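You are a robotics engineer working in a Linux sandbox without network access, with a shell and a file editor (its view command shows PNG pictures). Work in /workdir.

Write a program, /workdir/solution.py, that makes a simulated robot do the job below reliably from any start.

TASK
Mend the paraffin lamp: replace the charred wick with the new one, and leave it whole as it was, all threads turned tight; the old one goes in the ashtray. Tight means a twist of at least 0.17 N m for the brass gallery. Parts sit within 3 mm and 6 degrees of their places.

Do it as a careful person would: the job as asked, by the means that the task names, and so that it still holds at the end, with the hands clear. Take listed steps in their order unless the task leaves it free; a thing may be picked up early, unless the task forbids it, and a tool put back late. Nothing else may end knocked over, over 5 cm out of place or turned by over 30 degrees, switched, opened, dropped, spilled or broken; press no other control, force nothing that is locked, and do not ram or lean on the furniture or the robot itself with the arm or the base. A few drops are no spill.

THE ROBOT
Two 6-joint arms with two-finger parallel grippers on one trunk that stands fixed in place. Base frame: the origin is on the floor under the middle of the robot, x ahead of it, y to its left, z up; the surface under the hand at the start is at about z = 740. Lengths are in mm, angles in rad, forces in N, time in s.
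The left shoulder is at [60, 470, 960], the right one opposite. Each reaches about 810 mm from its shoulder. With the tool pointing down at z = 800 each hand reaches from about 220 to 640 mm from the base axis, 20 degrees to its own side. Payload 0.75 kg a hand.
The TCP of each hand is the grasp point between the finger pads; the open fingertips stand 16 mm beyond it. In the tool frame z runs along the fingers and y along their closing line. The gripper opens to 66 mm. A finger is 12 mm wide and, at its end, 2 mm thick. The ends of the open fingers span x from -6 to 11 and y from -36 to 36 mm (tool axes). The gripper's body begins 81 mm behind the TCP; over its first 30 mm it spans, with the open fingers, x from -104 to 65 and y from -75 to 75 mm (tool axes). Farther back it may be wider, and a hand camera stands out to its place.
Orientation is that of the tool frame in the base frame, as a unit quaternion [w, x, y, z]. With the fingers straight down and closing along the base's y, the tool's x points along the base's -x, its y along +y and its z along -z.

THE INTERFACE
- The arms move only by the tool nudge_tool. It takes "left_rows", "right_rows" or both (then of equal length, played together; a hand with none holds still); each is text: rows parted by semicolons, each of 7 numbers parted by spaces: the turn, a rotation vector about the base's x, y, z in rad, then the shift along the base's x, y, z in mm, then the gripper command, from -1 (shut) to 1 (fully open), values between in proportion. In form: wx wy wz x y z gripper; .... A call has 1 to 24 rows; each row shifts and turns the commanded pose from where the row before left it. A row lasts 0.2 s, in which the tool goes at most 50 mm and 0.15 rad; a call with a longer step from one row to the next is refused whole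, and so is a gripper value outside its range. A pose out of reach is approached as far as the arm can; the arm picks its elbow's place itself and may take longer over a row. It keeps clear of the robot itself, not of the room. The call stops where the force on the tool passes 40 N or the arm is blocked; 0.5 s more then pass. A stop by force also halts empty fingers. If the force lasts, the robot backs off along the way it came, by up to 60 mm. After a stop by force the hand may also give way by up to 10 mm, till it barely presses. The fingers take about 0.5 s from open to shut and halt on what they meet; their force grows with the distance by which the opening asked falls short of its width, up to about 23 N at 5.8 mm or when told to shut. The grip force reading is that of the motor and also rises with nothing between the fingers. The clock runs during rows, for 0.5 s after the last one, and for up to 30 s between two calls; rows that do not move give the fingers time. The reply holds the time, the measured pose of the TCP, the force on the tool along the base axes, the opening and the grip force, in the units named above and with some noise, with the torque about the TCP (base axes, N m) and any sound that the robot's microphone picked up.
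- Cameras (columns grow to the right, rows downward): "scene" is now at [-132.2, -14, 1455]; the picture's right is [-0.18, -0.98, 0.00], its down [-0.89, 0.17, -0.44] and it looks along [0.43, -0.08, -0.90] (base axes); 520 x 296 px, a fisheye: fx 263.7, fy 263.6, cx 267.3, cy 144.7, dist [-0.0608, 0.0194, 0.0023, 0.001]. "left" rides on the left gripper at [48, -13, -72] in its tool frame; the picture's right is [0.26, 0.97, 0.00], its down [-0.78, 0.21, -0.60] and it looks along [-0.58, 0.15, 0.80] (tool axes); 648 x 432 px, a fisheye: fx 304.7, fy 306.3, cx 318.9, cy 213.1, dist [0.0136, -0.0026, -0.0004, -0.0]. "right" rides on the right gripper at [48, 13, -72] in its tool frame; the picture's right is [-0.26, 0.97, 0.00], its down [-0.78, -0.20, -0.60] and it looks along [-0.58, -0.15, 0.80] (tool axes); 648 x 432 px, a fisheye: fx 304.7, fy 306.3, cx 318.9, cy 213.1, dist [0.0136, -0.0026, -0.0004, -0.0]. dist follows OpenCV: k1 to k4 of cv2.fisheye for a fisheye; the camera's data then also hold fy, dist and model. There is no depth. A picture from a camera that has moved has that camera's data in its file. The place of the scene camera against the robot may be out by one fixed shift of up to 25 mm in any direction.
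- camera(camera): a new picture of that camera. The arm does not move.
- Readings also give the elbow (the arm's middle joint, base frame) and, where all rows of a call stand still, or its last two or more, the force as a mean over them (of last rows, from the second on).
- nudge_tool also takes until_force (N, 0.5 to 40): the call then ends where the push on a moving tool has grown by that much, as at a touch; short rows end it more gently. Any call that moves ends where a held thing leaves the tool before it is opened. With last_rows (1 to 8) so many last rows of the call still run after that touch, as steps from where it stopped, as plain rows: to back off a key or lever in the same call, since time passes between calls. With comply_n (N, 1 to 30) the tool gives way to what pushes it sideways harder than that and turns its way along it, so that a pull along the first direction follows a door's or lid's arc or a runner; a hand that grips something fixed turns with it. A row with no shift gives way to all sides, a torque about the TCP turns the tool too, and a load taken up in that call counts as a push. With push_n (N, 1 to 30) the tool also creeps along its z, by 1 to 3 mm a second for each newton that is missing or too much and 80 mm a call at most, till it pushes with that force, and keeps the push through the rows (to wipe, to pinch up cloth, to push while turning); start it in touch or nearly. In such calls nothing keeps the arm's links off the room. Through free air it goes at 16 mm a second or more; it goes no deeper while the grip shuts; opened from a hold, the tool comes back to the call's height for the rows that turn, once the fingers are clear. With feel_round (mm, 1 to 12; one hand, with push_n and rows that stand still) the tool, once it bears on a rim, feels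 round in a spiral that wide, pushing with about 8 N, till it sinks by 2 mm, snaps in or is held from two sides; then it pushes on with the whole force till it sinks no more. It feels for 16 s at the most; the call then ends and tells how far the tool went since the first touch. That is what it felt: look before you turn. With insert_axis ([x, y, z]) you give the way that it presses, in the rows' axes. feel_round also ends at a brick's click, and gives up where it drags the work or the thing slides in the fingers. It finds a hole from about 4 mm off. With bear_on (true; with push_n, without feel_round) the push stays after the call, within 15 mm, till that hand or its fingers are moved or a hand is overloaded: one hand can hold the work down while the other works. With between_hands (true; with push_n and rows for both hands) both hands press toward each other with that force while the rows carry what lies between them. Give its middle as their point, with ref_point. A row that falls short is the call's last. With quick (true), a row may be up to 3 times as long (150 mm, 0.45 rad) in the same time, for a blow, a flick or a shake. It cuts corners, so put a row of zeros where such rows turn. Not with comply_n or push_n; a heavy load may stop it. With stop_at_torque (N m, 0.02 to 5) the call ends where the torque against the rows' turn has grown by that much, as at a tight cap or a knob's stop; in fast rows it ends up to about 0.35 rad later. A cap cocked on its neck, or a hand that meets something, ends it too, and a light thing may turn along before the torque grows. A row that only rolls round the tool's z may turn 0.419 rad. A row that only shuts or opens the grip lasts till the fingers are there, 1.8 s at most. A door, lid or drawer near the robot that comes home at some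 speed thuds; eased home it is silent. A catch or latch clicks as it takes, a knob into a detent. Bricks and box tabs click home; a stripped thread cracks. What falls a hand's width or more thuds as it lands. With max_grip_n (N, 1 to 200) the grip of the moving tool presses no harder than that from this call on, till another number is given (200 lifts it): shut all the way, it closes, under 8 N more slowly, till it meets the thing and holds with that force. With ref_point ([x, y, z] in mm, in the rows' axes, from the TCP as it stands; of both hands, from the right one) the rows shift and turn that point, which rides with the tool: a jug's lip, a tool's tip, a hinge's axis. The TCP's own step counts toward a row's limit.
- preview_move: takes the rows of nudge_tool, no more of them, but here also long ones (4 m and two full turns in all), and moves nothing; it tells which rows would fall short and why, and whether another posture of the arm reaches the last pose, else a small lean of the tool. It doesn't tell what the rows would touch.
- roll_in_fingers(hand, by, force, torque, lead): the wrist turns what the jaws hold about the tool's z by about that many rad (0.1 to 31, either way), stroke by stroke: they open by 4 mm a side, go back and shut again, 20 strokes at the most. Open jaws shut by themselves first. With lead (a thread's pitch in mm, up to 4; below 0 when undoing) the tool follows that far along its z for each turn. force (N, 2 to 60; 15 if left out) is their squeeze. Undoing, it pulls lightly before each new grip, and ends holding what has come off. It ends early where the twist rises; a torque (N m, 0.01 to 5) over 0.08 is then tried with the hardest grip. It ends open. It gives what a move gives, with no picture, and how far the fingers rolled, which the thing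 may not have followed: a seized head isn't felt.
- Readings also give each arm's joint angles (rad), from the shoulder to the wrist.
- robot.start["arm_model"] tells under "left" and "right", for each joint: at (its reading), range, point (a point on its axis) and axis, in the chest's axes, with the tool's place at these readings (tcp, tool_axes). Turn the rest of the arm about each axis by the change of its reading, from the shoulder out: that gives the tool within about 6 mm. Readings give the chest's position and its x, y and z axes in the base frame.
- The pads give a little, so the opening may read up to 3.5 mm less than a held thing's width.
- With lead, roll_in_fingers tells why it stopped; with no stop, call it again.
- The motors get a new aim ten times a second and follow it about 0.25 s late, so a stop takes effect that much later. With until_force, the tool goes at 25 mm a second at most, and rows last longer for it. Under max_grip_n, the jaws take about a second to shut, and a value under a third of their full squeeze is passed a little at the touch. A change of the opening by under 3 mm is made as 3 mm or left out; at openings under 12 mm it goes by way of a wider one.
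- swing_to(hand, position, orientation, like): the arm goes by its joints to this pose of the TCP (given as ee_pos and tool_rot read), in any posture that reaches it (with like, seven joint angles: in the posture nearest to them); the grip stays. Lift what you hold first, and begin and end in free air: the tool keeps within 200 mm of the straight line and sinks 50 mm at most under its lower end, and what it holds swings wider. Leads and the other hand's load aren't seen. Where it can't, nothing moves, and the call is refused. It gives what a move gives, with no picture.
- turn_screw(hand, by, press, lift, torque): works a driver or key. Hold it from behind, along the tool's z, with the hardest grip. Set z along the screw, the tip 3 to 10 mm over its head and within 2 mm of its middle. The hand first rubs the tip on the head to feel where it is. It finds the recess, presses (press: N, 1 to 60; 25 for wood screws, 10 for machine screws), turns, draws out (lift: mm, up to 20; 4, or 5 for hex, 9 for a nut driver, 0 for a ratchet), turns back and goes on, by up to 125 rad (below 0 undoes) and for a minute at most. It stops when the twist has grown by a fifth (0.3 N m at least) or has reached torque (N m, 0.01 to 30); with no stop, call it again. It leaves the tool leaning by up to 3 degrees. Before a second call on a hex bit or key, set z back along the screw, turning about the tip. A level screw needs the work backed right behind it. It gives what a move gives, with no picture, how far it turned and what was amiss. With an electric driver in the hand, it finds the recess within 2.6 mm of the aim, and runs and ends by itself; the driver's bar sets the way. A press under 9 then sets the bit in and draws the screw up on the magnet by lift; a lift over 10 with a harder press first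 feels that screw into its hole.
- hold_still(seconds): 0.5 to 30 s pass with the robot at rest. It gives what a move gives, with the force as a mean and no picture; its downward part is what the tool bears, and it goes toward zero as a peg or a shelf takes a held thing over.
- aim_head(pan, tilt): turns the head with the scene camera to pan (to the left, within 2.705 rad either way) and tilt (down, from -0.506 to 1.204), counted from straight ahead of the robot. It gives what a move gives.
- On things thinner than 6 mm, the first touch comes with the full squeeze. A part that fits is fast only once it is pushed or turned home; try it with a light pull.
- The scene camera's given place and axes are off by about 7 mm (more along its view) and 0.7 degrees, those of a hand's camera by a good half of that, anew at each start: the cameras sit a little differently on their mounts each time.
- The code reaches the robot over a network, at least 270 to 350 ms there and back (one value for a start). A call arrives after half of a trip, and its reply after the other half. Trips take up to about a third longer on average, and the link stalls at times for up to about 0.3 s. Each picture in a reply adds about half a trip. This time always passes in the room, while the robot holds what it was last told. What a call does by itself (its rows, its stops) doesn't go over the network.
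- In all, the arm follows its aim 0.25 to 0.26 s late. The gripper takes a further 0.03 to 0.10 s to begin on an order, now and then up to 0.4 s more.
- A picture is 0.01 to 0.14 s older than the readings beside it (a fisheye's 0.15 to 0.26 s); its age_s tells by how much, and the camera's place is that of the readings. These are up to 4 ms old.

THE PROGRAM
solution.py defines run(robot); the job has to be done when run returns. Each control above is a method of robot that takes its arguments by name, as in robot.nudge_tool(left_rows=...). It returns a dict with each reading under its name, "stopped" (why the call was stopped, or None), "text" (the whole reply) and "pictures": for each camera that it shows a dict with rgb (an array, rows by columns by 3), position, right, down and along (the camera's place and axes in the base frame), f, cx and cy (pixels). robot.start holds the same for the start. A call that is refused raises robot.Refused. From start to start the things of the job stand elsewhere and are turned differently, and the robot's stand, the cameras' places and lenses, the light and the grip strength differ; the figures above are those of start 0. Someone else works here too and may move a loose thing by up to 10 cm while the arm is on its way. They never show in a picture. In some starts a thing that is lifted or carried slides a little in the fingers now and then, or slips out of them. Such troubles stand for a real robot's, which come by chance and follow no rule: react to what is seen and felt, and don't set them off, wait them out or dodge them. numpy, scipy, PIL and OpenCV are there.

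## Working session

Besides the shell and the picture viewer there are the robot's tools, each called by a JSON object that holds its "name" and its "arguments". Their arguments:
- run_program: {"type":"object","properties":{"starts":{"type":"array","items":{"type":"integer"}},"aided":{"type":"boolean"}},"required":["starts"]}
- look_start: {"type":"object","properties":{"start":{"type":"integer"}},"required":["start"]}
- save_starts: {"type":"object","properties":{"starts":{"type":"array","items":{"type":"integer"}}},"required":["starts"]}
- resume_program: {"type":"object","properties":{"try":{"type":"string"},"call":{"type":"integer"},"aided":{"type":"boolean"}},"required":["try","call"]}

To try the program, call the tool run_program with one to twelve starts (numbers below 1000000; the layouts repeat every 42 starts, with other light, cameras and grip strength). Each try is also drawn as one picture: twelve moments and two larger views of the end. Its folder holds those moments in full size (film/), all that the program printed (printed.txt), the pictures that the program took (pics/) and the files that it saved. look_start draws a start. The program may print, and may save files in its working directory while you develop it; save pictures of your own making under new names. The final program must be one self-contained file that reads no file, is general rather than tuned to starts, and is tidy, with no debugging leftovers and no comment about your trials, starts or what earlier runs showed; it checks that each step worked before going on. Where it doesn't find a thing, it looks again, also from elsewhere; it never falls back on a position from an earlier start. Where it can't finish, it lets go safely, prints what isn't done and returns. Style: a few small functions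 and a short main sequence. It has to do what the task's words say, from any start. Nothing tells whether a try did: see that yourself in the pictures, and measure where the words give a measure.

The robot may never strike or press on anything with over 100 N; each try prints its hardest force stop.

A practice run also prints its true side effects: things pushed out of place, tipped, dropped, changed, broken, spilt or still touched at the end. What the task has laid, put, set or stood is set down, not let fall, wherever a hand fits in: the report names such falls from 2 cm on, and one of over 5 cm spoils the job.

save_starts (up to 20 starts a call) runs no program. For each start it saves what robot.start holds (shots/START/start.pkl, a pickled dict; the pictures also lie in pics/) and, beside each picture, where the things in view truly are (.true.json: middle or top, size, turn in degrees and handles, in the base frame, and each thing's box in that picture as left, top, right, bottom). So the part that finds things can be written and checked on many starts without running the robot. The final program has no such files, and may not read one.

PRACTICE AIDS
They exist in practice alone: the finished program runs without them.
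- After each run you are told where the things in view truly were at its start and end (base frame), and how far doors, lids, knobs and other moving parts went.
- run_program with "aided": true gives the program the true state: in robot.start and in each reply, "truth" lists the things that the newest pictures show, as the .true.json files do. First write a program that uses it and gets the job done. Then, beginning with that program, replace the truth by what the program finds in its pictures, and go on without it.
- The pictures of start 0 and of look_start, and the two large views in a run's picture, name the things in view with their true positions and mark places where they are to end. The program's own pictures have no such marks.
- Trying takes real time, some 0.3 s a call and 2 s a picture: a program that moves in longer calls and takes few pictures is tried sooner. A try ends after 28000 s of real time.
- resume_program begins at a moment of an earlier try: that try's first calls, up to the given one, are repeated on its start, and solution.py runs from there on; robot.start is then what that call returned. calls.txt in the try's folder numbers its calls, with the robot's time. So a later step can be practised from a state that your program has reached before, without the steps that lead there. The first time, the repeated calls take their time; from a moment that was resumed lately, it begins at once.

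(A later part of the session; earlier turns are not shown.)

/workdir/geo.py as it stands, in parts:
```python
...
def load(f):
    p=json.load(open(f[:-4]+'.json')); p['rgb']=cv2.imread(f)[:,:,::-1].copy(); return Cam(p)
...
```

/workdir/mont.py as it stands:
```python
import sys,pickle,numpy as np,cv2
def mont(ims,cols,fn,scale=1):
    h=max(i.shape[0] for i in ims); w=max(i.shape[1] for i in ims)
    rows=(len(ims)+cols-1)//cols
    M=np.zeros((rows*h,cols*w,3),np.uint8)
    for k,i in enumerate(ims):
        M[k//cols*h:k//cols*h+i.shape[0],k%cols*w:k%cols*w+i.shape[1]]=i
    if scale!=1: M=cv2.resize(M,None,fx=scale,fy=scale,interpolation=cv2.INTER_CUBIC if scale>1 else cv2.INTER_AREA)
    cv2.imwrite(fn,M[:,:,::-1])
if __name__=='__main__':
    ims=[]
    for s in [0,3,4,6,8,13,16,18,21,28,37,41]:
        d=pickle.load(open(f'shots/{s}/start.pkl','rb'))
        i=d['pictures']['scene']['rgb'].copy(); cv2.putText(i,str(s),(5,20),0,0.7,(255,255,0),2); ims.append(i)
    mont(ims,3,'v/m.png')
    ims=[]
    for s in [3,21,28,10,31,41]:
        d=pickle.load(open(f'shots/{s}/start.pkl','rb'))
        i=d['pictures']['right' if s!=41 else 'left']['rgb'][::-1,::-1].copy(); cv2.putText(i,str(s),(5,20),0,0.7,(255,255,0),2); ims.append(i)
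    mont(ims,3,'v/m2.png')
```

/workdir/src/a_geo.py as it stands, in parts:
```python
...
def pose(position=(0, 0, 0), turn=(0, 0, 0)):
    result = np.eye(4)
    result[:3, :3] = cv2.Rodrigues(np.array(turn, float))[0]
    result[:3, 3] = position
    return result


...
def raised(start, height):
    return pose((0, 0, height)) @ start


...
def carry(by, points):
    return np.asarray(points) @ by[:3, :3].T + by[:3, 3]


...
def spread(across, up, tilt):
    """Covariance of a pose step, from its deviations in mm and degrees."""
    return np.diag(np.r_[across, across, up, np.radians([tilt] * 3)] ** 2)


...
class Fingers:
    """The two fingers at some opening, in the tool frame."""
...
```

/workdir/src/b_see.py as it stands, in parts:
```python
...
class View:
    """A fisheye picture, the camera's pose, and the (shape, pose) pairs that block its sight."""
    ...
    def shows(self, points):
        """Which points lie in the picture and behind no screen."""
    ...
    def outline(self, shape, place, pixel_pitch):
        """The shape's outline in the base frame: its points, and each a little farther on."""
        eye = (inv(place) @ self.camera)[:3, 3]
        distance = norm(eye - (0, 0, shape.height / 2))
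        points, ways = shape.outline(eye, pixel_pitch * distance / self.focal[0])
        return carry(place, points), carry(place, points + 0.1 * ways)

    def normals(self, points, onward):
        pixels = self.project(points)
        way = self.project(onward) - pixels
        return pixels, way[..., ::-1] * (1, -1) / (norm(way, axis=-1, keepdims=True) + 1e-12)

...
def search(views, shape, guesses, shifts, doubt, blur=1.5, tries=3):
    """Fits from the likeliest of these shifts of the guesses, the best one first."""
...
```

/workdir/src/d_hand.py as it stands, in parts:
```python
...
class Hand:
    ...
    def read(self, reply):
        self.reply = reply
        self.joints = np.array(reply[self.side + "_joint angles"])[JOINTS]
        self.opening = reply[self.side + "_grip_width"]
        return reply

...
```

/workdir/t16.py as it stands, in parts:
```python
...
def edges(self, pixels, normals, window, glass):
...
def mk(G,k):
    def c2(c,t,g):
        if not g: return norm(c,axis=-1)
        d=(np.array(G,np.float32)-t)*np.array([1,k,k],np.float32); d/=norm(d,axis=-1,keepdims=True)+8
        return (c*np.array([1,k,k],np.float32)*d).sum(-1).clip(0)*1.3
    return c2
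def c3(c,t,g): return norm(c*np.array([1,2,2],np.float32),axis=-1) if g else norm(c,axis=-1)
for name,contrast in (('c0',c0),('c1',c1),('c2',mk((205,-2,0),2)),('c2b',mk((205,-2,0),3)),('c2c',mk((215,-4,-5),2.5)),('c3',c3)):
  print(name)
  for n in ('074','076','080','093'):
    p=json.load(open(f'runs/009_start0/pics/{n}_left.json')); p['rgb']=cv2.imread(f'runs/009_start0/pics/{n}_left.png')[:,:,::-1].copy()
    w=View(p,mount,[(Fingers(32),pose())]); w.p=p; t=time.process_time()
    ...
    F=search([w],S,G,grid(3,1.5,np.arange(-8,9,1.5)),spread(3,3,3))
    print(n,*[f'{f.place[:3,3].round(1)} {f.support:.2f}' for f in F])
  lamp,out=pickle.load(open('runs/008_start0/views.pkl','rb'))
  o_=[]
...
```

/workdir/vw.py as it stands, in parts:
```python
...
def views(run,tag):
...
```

```bash
cd /workdir; cat > t17.py <<'E'
exec(open('t16.py').read().split("for name,contrast")[0])
lamp,out=pickle.load(open('runs/008_start0/views.pkl','rb'))
for name,contrast in (('c0',c0),('c2',mk((205,-2,0),2)),('c3',c3)):
  print(name); acc={}
  def per(w,place):
    P,O=w.outline(S,place,3.0); s=w.shows(P); P,O=P[s],O[s]; px,nm=w.normals(P,O); off,st=w.edges(px,nm,1.0,True); hit=np.clip((st-2)/4,0,1)*np.exp(-(off/.9)**2)
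    Q=carry(inv(place),P); D=carry(inv(place),O)-Q
    for q,d,h,o,t in zip(Q,D,hit,off,st):
        k=('rim',round(q[2]),round(np.hypot(*q[:2]))) if abs(d[2])<1e-4 else ('con',int(q[2]//10*10),0)
        acc.setdefault(k,[]).append((h,o,t))
  for n in ('074','076','080','093'):
    p=json.load(open(f'runs/009_start0/pics/{n}_left.json')); p['rgb']=cv2.imread(f'runs/009_start0/pics/{n}_left.png')[:,:,::-1].copy()
    w=View(p,mount,[(Fingers(32),pose())]); w.p=p; t=time.process_time()
    g=pose((17.5,.7,102.4),(0,np.pi+.172,0)); G=[pose((3,0,15.5),(0,a,0))@pose((-3,0,-15.5))@g for a in np.radians(np.arange(-8,9,2))]
    sh=np.array([(x,0,z) for x in np.arange(-5,5.1,.7) for z in np.arange(-8,8,1.)])
    F=search([w],S,G,sh,spread(3,3,3),blur=2.5,tries=4)
    print(n,*[f'{f.place[:3,3].round(1)} {f.support:.2f}' for f in F],round(time.process_time()-t,2)); per(w,F[0].place)
  for p,c,t,o in out:
    v=View(p,c,[(Fingers(o),t)]); v.p=p; f=Fit([v],WITH_GALLERY,lamp,spread(2,2,.3)); per(v,Fit([v],S,raised(f.place,99),spread(1,1,.5),2).place)
  for k in sorted(acc):
    a=np.array(acc[k]); print(k,len(a),'hit %.2f off %.2f str %.1f'%(a[:,0].mean(),np.median(a[a[:,2]>4,1]) if (a[:,2]>4).any() else 0,np.median(a[:,2])))
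E
python t17.py
```

```text
c0
074 [ 17.4   0.4 102.6] 0.51 [ 17.3   0.3 102.6] 0.49 [ 16.8   0.2 106.5] 0.38 [ 16.1   0.3 106.7] 0.33 0.52
076 [ 16.2   0.9 102.9] 0.50 [ 16.2   0.9 102.8] 0.50 [ 15.7   0.5 107. ] 0.39 [ 17.3   0.9 104.6] 0.35 0.59
080 [ 16.6   1.5 102.8] 0.51 [ 16.7   1.5 102.8] 0.51 [ 16.4   1.4 102.8] 0.51 [ 14.7   0.9 106.8] 0.37 0.58
093 [ 20.6   1.  101.9] 0.49 [ 20.7   1.1 101.9] 0.48 [ 17.9   1.  102.4] 0.40 [ 17.7   0.9 106.3] 0.34 0.61
('con', 0, 0) 40 hit 0.25 off -0.08 str 5.9
('con', 10, 0) 40 hit 0.39 off -0.14 str 38.5
('con', 20, 0) 50 hit 0.35 off 0.23 str 18.5
('con', 30, 0) 107 hit 0.44 off 0.32 str 8.4
('con', 40, 0) 57 hit 0.49 off 0.18 str 7.8
('con', 50, 0) 46 hit 0.31 off 0.76 str 5.5
('con', 60, 0) 36 hit 0.33 off 0.86 str 6.4
('con', 70, 0) 95 hit 0.36 off 0.28 str 6.4
('con', 80, 0) 66 hit 0.17 off -0.28 str 0.0
('con', 90, 0) 85 hit 0.58 off -0.27 str 12.1
('con', 100, 0) 129 hit 0.59 off -0.36 str 17.0
('rim', 0, 21) 95 hit 0.39 off -0.08 str 16.1
('rim', 0, 22) 160 hit 0.32 off 0.06 str 12.3
('rim', 14, 21) 4 hit 0.34 off -0.58 str 35.4
('rim', 14, 22) 6 hit 0.47 off -0.77 str 70.7
('rim', 23, 24) 8 hit 0.41 off -0.61 str 58.7
('rim', 33, 27) 273 hit 0.55 off -0.13 str 10.9
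('rim', 41, 27) 178 hit 0.30 off 0.96 str 10.3
('rim', 53, 23) 2 hit 0.34 off -0.17 str 2.4
('rim', 64, 18) 4 hit 0.52 off 0.61 str 5.3
('rim', 74, 17) 2 hit 0.06 off 0.00 str 2.4
('rim', 74, 23) 330 hit 0.65 off 0.08 str 12.0
('rim', 77, 17) 300 hit 0.15 off 0.99 str 5.7
('rim', 77, 23) 526 hit 0.14 off -0.22 str 5.8
('rim', 110, 14) 484 hit 0.65 off -0.02 str 9.8
('rim', 110, 17) 614 hit 0.62 off -0.08 str 10.9
c2
074 [ 17.5   0.4 102.6] 0.56 [ 17.4   0.4 102.6] 0.53 [ 17.    0.2 106.6] 0.40 [ 16.5   0.1 106.7] 0.36 0.9
076 [ 16.1   0.7 102.9] 0.54 [ 15.7   0.6 107. ] 0.41 [ 15.7   0.7 106.9] 0.41 [ 17.5   1.  104.6] 0.35 0.8
080 [ 16.6   1.3 102.8] 0.55 [ 16.7   1.3 102.8] 0.55 [ 16.7   1.3 102.8] 0.55 [ 15.9   1.  106.3] 0.36 0.79
093 [ 20.7   1.  101.9] 0.51 [ 20.8   1.  101.9] 0.51 [ 18.3   1.  102.3] 0.38 [ 17.8   0.8 106.4] 0.31 0.83
('con', 0, 0) 40 hit 0.24 off 0.03 str 8.2
('con', 10, 0) 40 hit 0.42 off -0.11 str 35.8
('con', 20, 0) 51 hit 0.40 off 0.27 str 15.6
('con', 30, 0) 106 hit 0.48 off 0.39 str 9.5
('con', 40, 0) 56 hit 0.45 off 0.18 str 7.8
('con', 50, 0) 47 hit 0.35 off 0.34 str 5.7
('con', 60, 0) 36 hit 0.34 off 0.79 str 5.8
('con', 70, 0) 95 hit 0.39 off 0.16 str 6.8
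('con', 80, 0) 66 hit 0.21 off -0.41 str 0.2
('con', 90, 0) 86 hit 0.60 off -0.19 str 11.1
('con', 100, 0) 128 hit 0.59 off -0.25 str 17.9
('rim', 0, 21) 94 hit 0.27 off 0.08 str 13.1
('rim', 0, 22) 161 hit 0.40 off 0.05 str 13.4
('rim', 14, 21) 3 hit 0.84 off -0.36 str 58.3
('rim', 14, 22) 7 hit 0.31 off -0.78 str 53.4
('rim', 23, 24) 8 hit 0.42 off -0.56 str 47.1
('rim', 33, 27) 273 hit 0.63 off -0.09 str 12.4
('rim', 41, 27) 178 hit 0.35 off 0.86 str 9.8
('rim', 53, 23) 2 hit 0.41 off -0.01 str 2.6
('rim', 64, 18) 4 hit 0.46 off 0.65 str 5.7
('rim', 74, 17) 2 hit 0.03 off 0.00 str 2.3
('rim', 74, 23) 330 hit 0.68 off 0.05 str 10.2
('rim', 77, 17) 299 hit 0.15 off 0.81 str 4.5
('rim', 77, 23) 526 hit 0.14 off -0.28 str 5.0
('rim', 110, 14) 484 hit 0.63 off -0.09 str 8.5
('rim', 110, 17) 613 hit 0.68 off -0.08 str 10.2
c3
074 [ 17.4   0.4 102.7] 0.59 [ 17.8   0.2 106.7] 0.47 [ 17.    0.3 106.7] 0.47 [ 16.5  -0.  107.8] 0.41 0.73
076 [ 16.1   0.8 102.9] 0.55 [ 15.8   0.6 107. ] 0.47 [ 15.7   0.5 107.3] 0.46 [ 18.6   1.1 105.1] 0.38 0.69
080 [ 16.2   0.8 102.9] 0.61 [ 13.7   1.1 107. ] 0.49 [ 13.9   1.1 105.3] 0.44 [ 10.9   0.  105. ] 0.37 0.7
093 [ 17.5   0.7 106.5] 0.45 [ 17.6   0.6 104.2] 0.42 [ 15.9  -0.3 108.6] 0.39 [ 17.3   0.7 101.8] 0.36 0.65
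('con', 0, 0) 40 hit 0.40 off 0.09 str 15.6
('con', 10, 0) 40 hit 0.53 off 0.06 str 30.2
('con', 20, 0) 48 hit 0.45 off 0.22 str 14.8
('con', 30, 0) 106 hit 0.56 off 0.30 str 8.9
('con', 40, 0) 56 hit 0.60 off -0.06 str 9.1
('con', 50, 0) 48 hit 0.47 off 0.62 str 9.8
('con', 60, 0) 36 hit 0.27 off 1.00 str 7.3
('con', 70, 0) 95 hit 0.46 off 0.36 str 9.4
('con', 80, 0) 70 hit 0.41 off 0.42 str 6.4
('con', 90, 0) 86 hit 0.66 off -0.01 str 10.2
('con', 100, 0) 127 hit 0.70 off -0.09 str 15.9
('rim', 0, 21) 96 hit 0.43 off -0.02 str 13.7
('rim', 0, 22) 155 hit 0.45 off 0.01 str 15.9
('rim', 14, 21) 6 hit 0.67 off -0.10 str 40.6
('rim', 14, 22) 4 hit 0.51 off -0.44 str 35.0
('rim', 23, 24) 8 hit 0.43 off -0.53 str 40.8
('rim', 33, 27) 271 hit 0.73 off -0.03 str 18.2
('rim', 41, 27) 178 hit 0.43 off 0.59 str 10.4
('rim', 53, 23) 2 hit 0.69 off 0.55 str 10.6
('rim', 64, 18) 4 hit 0.23 off 1.12 str 6.5
('rim', 74, 17) 2 hit 0.32 off 0.06 str 3.3
('rim', 74, 23) 328 hit 0.65 off -0.00 str 10.6
('rim', 77, 17) 296 hit 0.29 off 0.14 str 6.9
('rim', 77, 23) 526 hit 0.26 off -0.13 str 8.8
('rim', 110, 14) 482 hit 0.59 off 0.04 str 8.2
('rim', 110, 17) 608 hit 0.70 off 0.02 str 10.5
```

```bash
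cd /workdir; cat > t18.py <<'E'
exec(open('t16.py').read().split("for name,contrast")[0])
contrast=c0
lamp,out=pickle.load(open('runs/008_start0/views.pkl','rb'))
VP=[]
for n in ('074','076','080','093'):
    p=json.load(open(f'runs/009_start0/pics/{n}_left.json')); p['rgb']=cv2.imread(f'runs/009_start0/pics/{n}_left.png')[:,:,::-1].copy()
    w=View(p,mount,[(Fingers(32),pose())]); w.p=p
    g=pose((17.5,.7,102.4),(0,np.pi+.172,0)); G=[pose((3,0,15.5),(0,a,0))@pose((-3,0,-15.5))@g for a in np.radians(np.arange(-8,9,2))]
    sh=np.array([(x,0,z) for x in np.arange(-5,5.1,.7) for z in np.arange(-8,8,1.)])
    VP.append((w,search([w],S,G,sh,spread(3,3,3),blur=2.5,tries=4)[0].place))
for p,c,t,o in out:
    v=View(p,c,[(Fingers(o),t)]); v.p=p; f=Fit([v],WITH_GALLERY,lamp,spread(2,2,.3)); VP.append((v,Fit([v],S,raised(f.place,99),spread(1,1,.5),2).place))
a=np.linspace(0,2*np.pi,120,endpoint=False)
for sg in (1,-1):
  best=[]
  for r in np.arange(12,30,.25):
    for z in np.arange(-3,113,.5):
        if not (z<3 or 68<z<82 or z>106 or 28<z<45): continue
        P=np.c_[r*np.cos(a),r*np.sin(a),0*a+z]; O=P+.1*sg*np.c_[-np.sin(a),np.cos(a),0*a]; H=[]
        for w,pl in VP[:4]+VP[8:]:
            px,nm=w.normals(carry(pl,P),carry(pl,O)); t=[cv2.remap(w.tones,(px+k*nm)[:,None].astype(np.float32),None,1)[:,0] for k in (-.5,.5)]; c=contrast(t[1]-t[0],None,True); H.append(np.mean(c/(c+5)))
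        best.append((np.mean(H),r,z))
  best.sort(reverse=True); o=[]
  for b in best:
    if all(abs(b[1]-x[1])>1.2 or abs(b[2]-x[2])>2.5 for x in o): o.append(b)
    if len(o)>9: break
  print(sg,[(round(b[0],2),b[1],b[2]) for b in o])
E
python t18.py | sed 's/np.float[0-9]*//g'
```

```text
1 [((0.66), (16.75), (110.5)), ((0.64), (23.0), (73.5)), ((0.47), (23.0), (70.5)), ((0.45), (24.25), (72.0)), ((0.42), (27.5), (33.0)), ((0.42), (18.0), (109.0)), ((0.41), (28.0), (36.0)), ((0.39), (27.25), (30.0)), ((0.38), (23.5), (76.5)), ((0.38), (21.75), (75.5))]
-1 [((0.62), (14.25), (110.5)), ((0.51), (16.75), (73.5)), ((0.47), (16.0), (70.5)), ((0.41), (17.25), (70.0)), ((0.34), (17.5), (76.5)), ((0.33), (13.0), (111.5)), ((0.31), (14.0), (68.5)), ((0.31), (12.75), (75.0)), ((0.31), (13.0), (108.5)), ((0.3), (14.75), (71.5))]
```

```bash
cd /workdir; cat e9.py; cat e8.py | head -60; cat runs/014_start0/printed.txt | head -80; cat fits.py; ls runs/014_start0; tail -5 runs/014_start0/calls.txt
```

```text
def run(robot):
    L=resumed(robot); c=np.array([415,129.6,749])
    v=L.look(); f=search([v],CONED,pose(c),grid(6,1.5),spread(3,1,.3)); c=f.place[:3,3]
    T=L.aim(c+(0,0,100)); L.move(raised(T,30),within=8); L.lower(T); L.set_grip(0); _state(L)
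    L.load=CONE; L.hold=inv(L.tool)@pose(c+(0,0,92)); L.glide(raised(T,50),40); held(L,CONE,'heldcone')
    P=pose(c+(70,150,0)); T=L.aim(P[:3,3]+(0,0,8))
    L.move(raised(T,140),within=8); L.move(raised(T,25),within=8); held(L,CONE,'heldcone')
    T=pose(P[:3,3]-carry(T,L.hold[:3,3]))@T
    print(L.lower(T,6)); L.set_grip(66); L.load=None; L.glide(raised(T,50),60); _keep(L,'parkedcone',P); tr(robot,'burner cone')
    L.move(raised(L.tool,110),within=8)
    around(L,c,'oldwick',((-.7,90,120,10),(0,90,90,30),(0,50,130,10),(0,0,135,0)))
    v=L.look(); f=search([v],BARE,pose(c),grid(6,1.5),spread(3,1,.3)); c=f.place[:3,3]
    T=L.aim(c+(0,0,95.5)); L.lower(T); L.set_grip(0); _state(L)
    L.load=WICK; L.hold=inv(L.tool)@pose(c+(0,0,71)); L.glide(raised(T,50),40); _state(L); held(L,WICK,'heldwick')
    around(L,c,'bare',((0,70,150,10),(0,40,130,0)))
    L.move(raised(L.tool,30),within=8)
    a=np.array([325,-130,749.]); around(L,a,'ash',((0,130,150,20),(0,110,90,30),(0,60,110,15)))
    T=L.aim(a+(0,0,4+24.5),15); L.move(raised(T,25),within=8); held(L,WICK,'heldwick')
def run(robot):
    L=resumed(robot); L.grip=-1; c=np.array([415,129.2,749]); L.load=GALLERY; L.hold=inv(L.tool)@pose(c+(0,0,80.3))
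    z=L.tool[2,3]; L.glide(raised(L.tool,8),20); _state(L,'rise %.1f'%(L.tool[2,3]-z))
    L.glide(raised(L.tool,50),40); _state(L)
    L.twist(-L.joints[5]*-1); _state(L); print(L.joints); held(L,GALLERY,'heldgal'); tr(robot,'brass gallery','lamp font','burner cone')
    P=pose(c+(-70,200,0)); T=L.aim(P[:3,3]+(0,0,18))@pose((3,0,0))
    L.move(raised(T,140),within=8); L.move(raised(T,25),within=8); held(L,GALLERY,'heldgal')
    T=pose(P[:3,3]-carry(T,L.hold[:3,3]))@T
    print(L.lower(T,6)); L.set_grip(66); L.load=None; L.glide(raised(T,70),60); _keep(L,'parkedgal',P); tr(robot,'brass gallery')
    around(L,P[:3,3],'parkedgal',((0,60,70,0),(0,70,40,20)))
    L.move(raised(L.tool,130),within=8)
    around(L,c,'cone',((-.7,110,130,10),(-.7,110,85,30),(0,100,85,30),(0,60,140,10),(0,0,150,0)))
['stopped', 'text', 't', 'left_ee_pos', 'left_tool_rot', 'left_ft_force', 'left_torque', 'left_grip_width', 'left_grasp_force', 'left_joint angles', 'left_elbow', 'right_ee_pos', 'right_tool_rot', 'right_ft_force', 'right_torque', 'right_grip_width', 'right_grasp_force', 'right_joint angles', 'right_elbow', 'chest position', 'chest axes', 'head pan, tilt', 'stops so far', 'taken', 'truth', 'pictures', 'arm_model']
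   [2] fit CONED at [414.08 129.42 749.36] d=[-0.92 -0.18  0.36] tilt 0.1 sup 0.74 n 561 (0.6s)
      [4] lower [ 0.91  0.48 26.08] -3.1 [3.1, -2.8, 2.9]
      [5] lower [-0.76  0.95 21.84] -2.4 [-5.4, 4.9, 2.1]
      [6] lower [ 0.3  -0.34 17.31] -1.9 [1.7, -1.7, 3.4]
      [7] lower [ 0.89 -0.9  14.9 ] 0.7 [1.7, -1.8, 4.0]
      [8] lower [ 0.79 -0.81 10.45] 1.2 [2.1, -0.4, 2.8]
      [9] lower [-0.46 -0.17  4.9 ] 0.7 [0.5, 0.5, 3.3]
      [10] lower [-0.38 -0.24  2.44] 1.2 [1.1, -1.0, 4.1]
      [11] lower [-0.5   0.44 -0.93] -0.4 [1.8, -1.3, 3.1]
[13]  left tip [414.49 129.27 848.41] z [-0. -0. -1.] w 31.1 gf 23.5 F [2.6, -4.9, 1.9] T [0.2, 0.11, 0.0]
   [15] fit CONE at [414.97 129.12 887.47] d=[ 0.67 -0.5  -0.03] tilt 1.1 sup 0.60 n 390 (0.3s)
hold [ 2.57 -0.04 22.57] [ 0.02 -0.01 -1.  ]
   [18] fit CONE at [485.56 280.05 777.18] d=[ 0.36 -0.04 -0.42] tilt 2.2 sup 0.68 n 387 (0.3s)
hold [ 2.22  0.07 23.  ] [ 0.03 -0.01 -1.  ]
      [19] lower [ 0.93 -0.15 25.46] -1.4 [1.3, -1.0, 3.2]
      [20] lower [-1.19 -0.19 19.83] -2.0 [-2.2, 0.8, 2.0]
      [21] lower [-0.34 -0.58 15.64] -1.2 [-1.0, 1.7, 3.8]
      [22] lower [-0.84 -0.35  9.81] -2.0 [-1.4, 0.7, 3.0]
      [23] lower [-0.13 -0.29  5.61] -1.2 [-0.3, 0.1, 2.6]
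      [24] lower [ 0.58 -0.61  2.34] -1.1 [-0.2, 0.5, 3.5]
      [25] lower [ 0.46 -0.56  1.41] -0.2 [1.3, -0.9, 2.9]
      [26] lower [ 0.32  0.08 -0.45] -0.3 [2.0, -0.1, 5.6]
      [27] lower [ 1.07  0.12 -0.45] 1.5 [3.5, -2.2, 6.7]
      [28] lower [ 0.73  0.27 -0.92] 2.8 [1.3, -0.4, 10.0]
-0.9212248323567565
      truth burner cone [491.0, 279.0, 762.0] -70.0 0 [749.0, 776.0]
   [43] fit BARE at [413.46 129.3  749.75] d=[-0.62 -0.12  0.38] tilt 0.1 sup 0.70 n 471 (0.5s)
      [44] lower [ 2.74 -2.51 38.33] 1.0 [0.6, -0.8, 3.4]
      [45] lower [ 0.54 -0.39 29.85] -2.5 [-4.8, 4.7, 0.9]
      [46] lower [ 0.5  -0.35 26.98] -0.4 [1.9, -1.0, 2.8]
      [47] lower [ 0.08  0.05 22.45] 0.1 [1.8, -0.4, 4.5]
      [48] lower [ 0.31 -0.17 18.96] 1.6 [0.9, -0.5, 3.7]
      [49] lower [-0.07  0.21 12.4 ] 0.0 [1.8, -2.0, 2.4]
      [50] lower [0.09 0.04 7.54] 0.2 [0.6, -1.1, 3.7]
      [51] lower [0.28 0.42 2.54] -0.3 [0.5, 0.8, 4.0]
      [52] lower [ 0.88 -0.16  0.55] -0.5 [-0.7, 0.0, 3.5]
[54]  left tip [413.78 128.56 845.8 ] z [-0.01  0.   -1.  ] w 23.0 gf 23.0 F [3.6, -4.2, 2.2] T [0.02, 0.21, -0.01]
[55]  left tip [413.71 129.23 892.02] z [-0.01  0.01 -1.  ] w 23.0 gf 22.6 F [5.0, -3.9, -1.5] T [-0.14, 0.0, -0.04]
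   [56] fit WICK at [413.64 129.68 866.51] d=[ 0.26 -0.38 -0.47] tilt 1.1 sup 0.56 n 178 (0.2s)
hold [ 3.14  0.3  41.02] [-0.01 -0.01 -1.  ]
   [69] fit WICK at [ 329.16 -137.79  783.77] d=[ 0.08  0.01 -0.37] tilt 15.2 sup 0.50 n 175 (0.2s)
hold [ 3.22  0.37 41.38] [-0.01 -0.01 -1.  ]
real time 118 cpu 3
import sys,pickle,cv2,numpy as np
from mont import mont
S=pickle.load(open(sys.argv[1]+'/shots.pkl','rb')); sel=sys.argv[2] if len(sys.argv)>2 else ''
if ':' in sel: a,b=map(int,sel.split(':')); S=[s for s in S if a<=int(s[0].split()[0])<=b]
elif sel: S=[s for s in S if any(x in s[0] for x in sel.split(','))]
mont([cv2.imdecode(b,1)[:,:,::-1] for t,b in S][:20],min(5,len(S)),'v/a.png',float(sys.argv[3]) if len(sys.argv)>3 else .8); print(len(S))
calls.txt
film
film.png
log.pkl
pics
printed.txt
shots.pkl
solution.py
views.pkl
238 401.2 s camera
239 403.7 s nudge_tool
240 404.1 s camera
241 406.5 s nudge_tool
242 406.9 s camera
```

```bash
cd /workdir; cat e7.py e6.py | head -90; cat runs/012_start0/printed.txt | grep -v lower | head -60; cat shots/0/pics/000_scene.true.json | head -c 2500; python -c "
import pickle
s=pickle.load(open('shots/0/start.pkl','rb')); print(s['arm_model']['left']['range'])"
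```

```text
def run(robot):
    L,R=Hand(robot,'left'),Hand(robot,'right')
    def test(h,axis):
        h.play([np.zeros(6)]*2); q0=h.joints.copy(); p0=h.tool[:3,3]; print(h.side,q0,h.tool[:3,2]*1000)
        for a in (1.5,-1.5,-1.5,1.5):
            h.play([np.r_[0,0,0,axis*a/5]]*5); print('  ',(h.joints-q0)*1000,h.tool[:3,3]-p0,h.reply[h.side+'_torque'])
    C={}
    def tracked(h):
        p=h.play
        def play(steps,**k):
            for s in steps: C[h.side]=pose(turn=np.array(s[3:],float))@C[h.side]
            p(steps,**k)
        h.play=play
    C['left']=pose(turn=(0,np.pi,0)); C['right']=R.tool; tracked(L); tracked(R)
    rest(L); R.read(L.reply); rest(R)
    for h in (L,R):
        print('cmd z',C[h.side][:3,2]*1000)
        try: test(h,C[h.side][:3,2].copy())
        except robot.Refused as e: print(e)
    for h in (L,R):
        s=np.sign(h.points[1,1])
        h.read(robot.swing_to(hand=h.side,position=[420,130*s,1000],orientation=[0,0.38268*s,0.92388,0])); print(h.reply[h.side+'_ee_pos'],h.reply[h.side+'_tool_rot'])
        test(h,np.array([0,0,-1.]))
        h.read(robot.swing_to(hand=h.side,position=[350,400*s,1000],orientation=[0,0,1,0]))
def run(robot):
    L=resumed(robot); c=L.lamp[:3,3]
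    T=L.aim(c+(0,0,98))@pose((3,0,0))
    L.anchor(); L.move(raised(T,35),within=8); L.twist(2.5); T=T@pose(turn=(0,0,2.5)); _state(L)
    v=L.look(); f=search([v],FONT,L.lamp,grid(6,1.5),spread(3,1,.3)); c=f.place[:3,3]; T[:2,3]=c[:2]
    L.lower(T); _state(L); print(L.joints, L.tool[:3,3]-c)
    for i in range(4):
        if i: L.twist(5); _state(L,'back'); print(L.joints, L.tool[:3,3]-c)
        L.set_grip(0); _state(L,'shut')
        for a in ((-.3,-.7,-4) if i==0 else (-5,)):
            L.twist(a,.06 if a>-1 else .3,rise=-a*.4); _state(L,'turn %.2f'%a); print('    ',L.tool[:3,3]-c)
            _keep(L,'gal'); tr(robot,'brass gallery','lamp font')
        z=L.tool[2,3]
        L.play([(0,0,2.5,0,0,0)]*3); _state(L,'pull')
        if L.tool[2,3]>z+2.5: break
        L.play([(0,0,-2.5,0,0,0)]*3); _state(L,'unpull')
        L.set_grip(66)
    _keep(L,'gal'); tr(robot,'brass gallery','lamp font')
['stopped', 'text', 't', 'left_ee_pos', 'left_tool_rot', 'left_ft_force', 'left_torque', 'left_grip_width', 'left_grasp_force', 'left_joint angles', 'left_elbow', 'right_ee_pos', 'right_tool_rot', 'right_ft_force', 'right_torque', 'right_grip_width', 'right_grasp_force', 'right_joint angles', 'right_elbow', 'chest position', 'chest axes', 'head pan, tilt', 'stops so far', 'taken', 'truth', 'pictures', 'arm_model']
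[5]  left tip [416.99 128.68 879.02] z [-0.  0. -1.] w 66.1 gf 0.0 F [3.0, -3.1, -1.8] T [-0.08, -0.1, 0.11]
   [6] fit FONT at [415.06 129.15 749.76] d=[ 0.86 -0.35  0.76] tilt 0.3 sup 0.66 n 515 (0.6s)
[15]  left tip [417.99 129.06 847.18] z [ 0.01 -0.01 -1.  ] w 66.1 gf 0.0 F [1.6, -0.1, 0.3] T [0.12, 0.07, 0.0]
[ 0.8   0.58  1.4  -0.07  1.12 -2.5 ] [ -0.2    0.35 112.89]
[16] shut left tip [417.99 129.06 847.18] z [ 0.01 -0.01 -1.  ] w 50.7 gf 23.4 F [-2.0, 3.8, -0.1] T [-0.19, -0.02, 0.0]
[17] turn -0.30 left tip [417.09 130.04 847.01] z [ 0.01 -0.   -1.  ] w 49.8 gf 21.2 F [0.0, 0.9, 1.4] T [-0.01, -0.02, -0.4]
     [ -1.02   0.44 112.73]
      truth brass gallery [420.0, 130.0, 843.0] -80.0 0 [825.0, 862.0]
      truth lamp font [420.0, 130.0, 795.0] -90.0 0 [749.0, 841.0]
[19] turn -0.70 left tip [416.22 131.66 847.98] z [ 0.01 -0.   -1.  ] w 49.8 gf 21.0 F [1.0, -1.2, 1.8] T [0.46, 0.29, -0.16]
     [ -0.9    0.27 113.72]
      truth brass gallery [420.0, 130.0, 844.0] -40.0 0 [825.0, 862.0]
      truth lamp font [420.0, 130.0, 795.0] -90.0 0 [749.0, 841.0]
[21] turn -4.00 left tip [414.91 126.8  849.08] z [ 0.01 -0.   -1.  ] w 49.6 gf 20.5 F [-0.4, 0.8, 2.6] T [0.06, 0.1, -0.18]
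     [ -0.68   0.62 114.82]
      truth brass gallery [420.0, 130.0, 845.0] -171.0 0 [827.0, 863.0]
      truth lamp font [420.0, 130.0, 795.0] -90.0 0 [749.0, 841.0]
[23] pull left tip [414.85 126.87 849.35] z [ 0.  0. -1.] w 49.6 gf 21.1 F [-3.7, 4.6, -8.4] T [-0.16, -0.45, -0.13]
[24] unpull left tip [414.85 126.87 849.35] z [ 0.  0. -1.] w 49.6 gf 20.9 F [1.3, -1.4, 2.0] T [0.22, 0.2, -0.12]
[26] back left tip [417.7  128.54 849.1 ] z [ 0.01 -0.   -1.  ] w 65.5 gf 0.0 F [-2.4, 1.3, 0.6] T [0.15, -0.02, 0.1]
[ 0.8   0.58  1.39 -0.07  1.13 -2.5 ] [ -0.43  -0.19 114.82]
[27] shut left tip [417.9  128.87 849.38] z [ 0.01 -0.   -1.  ] w 51.0 gf 22.9 F [0.6, -0.5, 2.7] T [0.39, 0.11, 0.05]
[28] turn -5.00 left tip [414.71 126.43 850.34] z [ 0. -0. -1.] w 51.0 gf 23.1 F [-1.5, 2.1, 2.0] T [-0.08, 0.14, -0.13]
     [ -0.87   0.28 116.08]
      truth brass gallery [420.0, 130.0, 846.0] 115.0 0 [828.0, 865.0]
      truth lamp font [420.0, 130.0, 795.0] -90.0 0 [749.0, 841.0]
[30] pull left tip [415.05 126.12 850.9 ] z [ 0.01 -0.   -1.  ] w 51.0 gf 23.0 F [-1.0, 1.4, -7.1] T [-0.19, -0.24, -0.24]
[31] unpull left tip [415.21 125.97 850.91] z [ 0.01 -0.   -1.  ] w 51.0 gf 22.9 F [-0.1, -0.8, 0.9] T [0.19, 0.35, -0.19]
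[33] back left tip [418.38 128.47 850.38] z [ 0.01 -0.01 -1.  ] w 66.1 gf 0.1 F [-1.9, 1.7, -0.3] T [-0.09, 0.05, 0.18]
[ 0.8   0.57  1.39 -0.07  1.13 -2.49] [  0.18  -0.27 116.09]
[34] shut left tip [417.89 129.18 850.36] z [ 0.01 -0.   -1.  ] w 49.6 gf 22.6 F [0.1, -0.1, 2.2] T [0.27, 0.07, 0.17]
[35] turn -5.00 left tip [415.3  125.75 852.45] z [ 0.01 -0.   -1.  ] w 49.6 gf 22.9 F [-1.1, 0.6, 0.6] T [0.07, 0.14, -0.08]
     [ -0.35  -0.39 118.18]
      truth brass gallery [420.0, 130.0, 848.0] 40.0 1 [829.0, 867.0]
      truth lamp font [420.0, 130.0, 795.0] -90.0 0 [749.0, 841.0]
[37] pull left tip [415.17 125.89 852.99] z [ 0.01 -0.   -1.  ] w 49.6 gf 23.2 F [-0.2, 0.3, -6.0] T [-0.22, -0.15, -0.1]
[38] unpull left tip [415.48 125.59 853.  ] z [ 0.01 -0.   -1.  ] w 49.6 gf 23.0 F [-0.1, -0.1, 0.3] T [0.11, 0.11, -0.12]
[40] back left tip [418.66 127.78 853.03] z [ 0.01 -0.01 -1.  ] w 65.5 gf 0.1 F [-0.4, 0.3, -0.2] T [0.02, 0.05, 0.17]
[ 0.8   0.57  1.38 -0.07  1.13 -2.49] [  0.45  -0.95 118.74]
[41] shut left tip [419.23 128.97 853.02] z [ 0.01 -0.   -1.  ] w 51.0 gf 23.3 F [-0.5, -1.3, 0.8] T [-0.07, 0.07, 0.17]
[42] turn -5.00 left tip [415.76 125.29 853.01] z [ 0.01 -0.   -1.  ] w 51.0 gf 22.3 F [-3.1, 2.3, -0.5] T [-0.04, 0.06, -0.13]
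     [  0.1   -0.82 118.74]
      truth brass gallery [420.0, 130.0, 848.0] -34.0 1 [829.0, 867.0]
      truth lamp font [420.0, 130.0, 795.0] -90.0 0 [749.0, 841.0]
[44] pull left tip [414.2  126.27 854.37] z [ 0.  0. -1.] w 51.0 gf 22.7 F [-0.6, 1.2, -5.9] T [-0.12, -0.19, -0.12]
[45] unpull left tip [415.59 124.92 854.4 ] z [ 0.01 -0.   -1.  ] w 51.0 gf 23.3 F [1.4, -2.1, 0.9] T [0.12, 0.13, -0.07]
      truth brass gallery [420.0, 130.0, 847.0] -34.0 0 [829.0, 866.0]
      truth lamp font [420.0, 130.0, 795.0] -90.0 0 [749.0, 841.0]
real time 156 cpu 2
{"time_s": 0.0, "things": [{"name": "wick", "centre": [300.0, 82.0, 769.0], "size": [25.0, 25.0, 41.0], "yaw": 95.0, "tilt": 0, "foot_top_z": [749.0, 790.0], "box": [206, 114, 213, 124]}, {"name": "glass chimney", "centre": [420.0, 130.0, 903.0], "size": [55.0, 55.0, 110.0], "yaw": -90.0, "tilt": 0, "foot_top_z": [848.0, 958.0], "box": [175, 50, 187, 62]}, {"name": "opal shade", "centre": [420.0, 130.0, 915.0], "size": [120.0, 117.0, 60.0], "yaw": -90.0, "tilt": 0, "foot_top_z": [885.0, 945.0], "box": [167, 50, 206, 86]}, {"name": "brass gallery", "centre": [420.0, 130.0, 843.0], "size": [50.0, 50.0, 37.0], "yaw": -90.0, "tilt": 0, "foot_top_z": [825.0, 862.0], "box": [184, 80, 198, 89]}, {"name": "dish", "top": [330.0, -130.0, 753.0], "size": [94.0, 94.0], "yaw": -90.0}, {"name": "ashtray", "centre": [330.0, -130.0, 758.0], "size": [100.0, 100.0, 18.0], "yaw": -90.0, "tilt": 0, "foot_top_z": [749.0, 767.0], "box": [257, 88, 291, 118]}, {"name": "lamp font", "centre": [420.0, 130.0, 795.0], "size": [120.0, 120.0, 92.0], "yaw": -90.0, "tilt": 0, "foot_top_z": [749.0, 841.0], "box": [176, 76, 212, 110]}, {"name": "lamp board", "centre": [400.0, 130.0, 756.0], "size": [800.0, 300.0, 33.0], "yaw": -90.0, "tilt": 0, "foot_top_z":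 [740.0, 773.0], "box": [95, 55, 320, 162]}]}[[-3.05433, 3.05433], [-1.81514, 1.22173], [0.0, 0.0], [0.03491, 3.10669], [-3.05433, 3.05433], [-1.8326, 2.19911], [-3.05433, 3.05433]]
```

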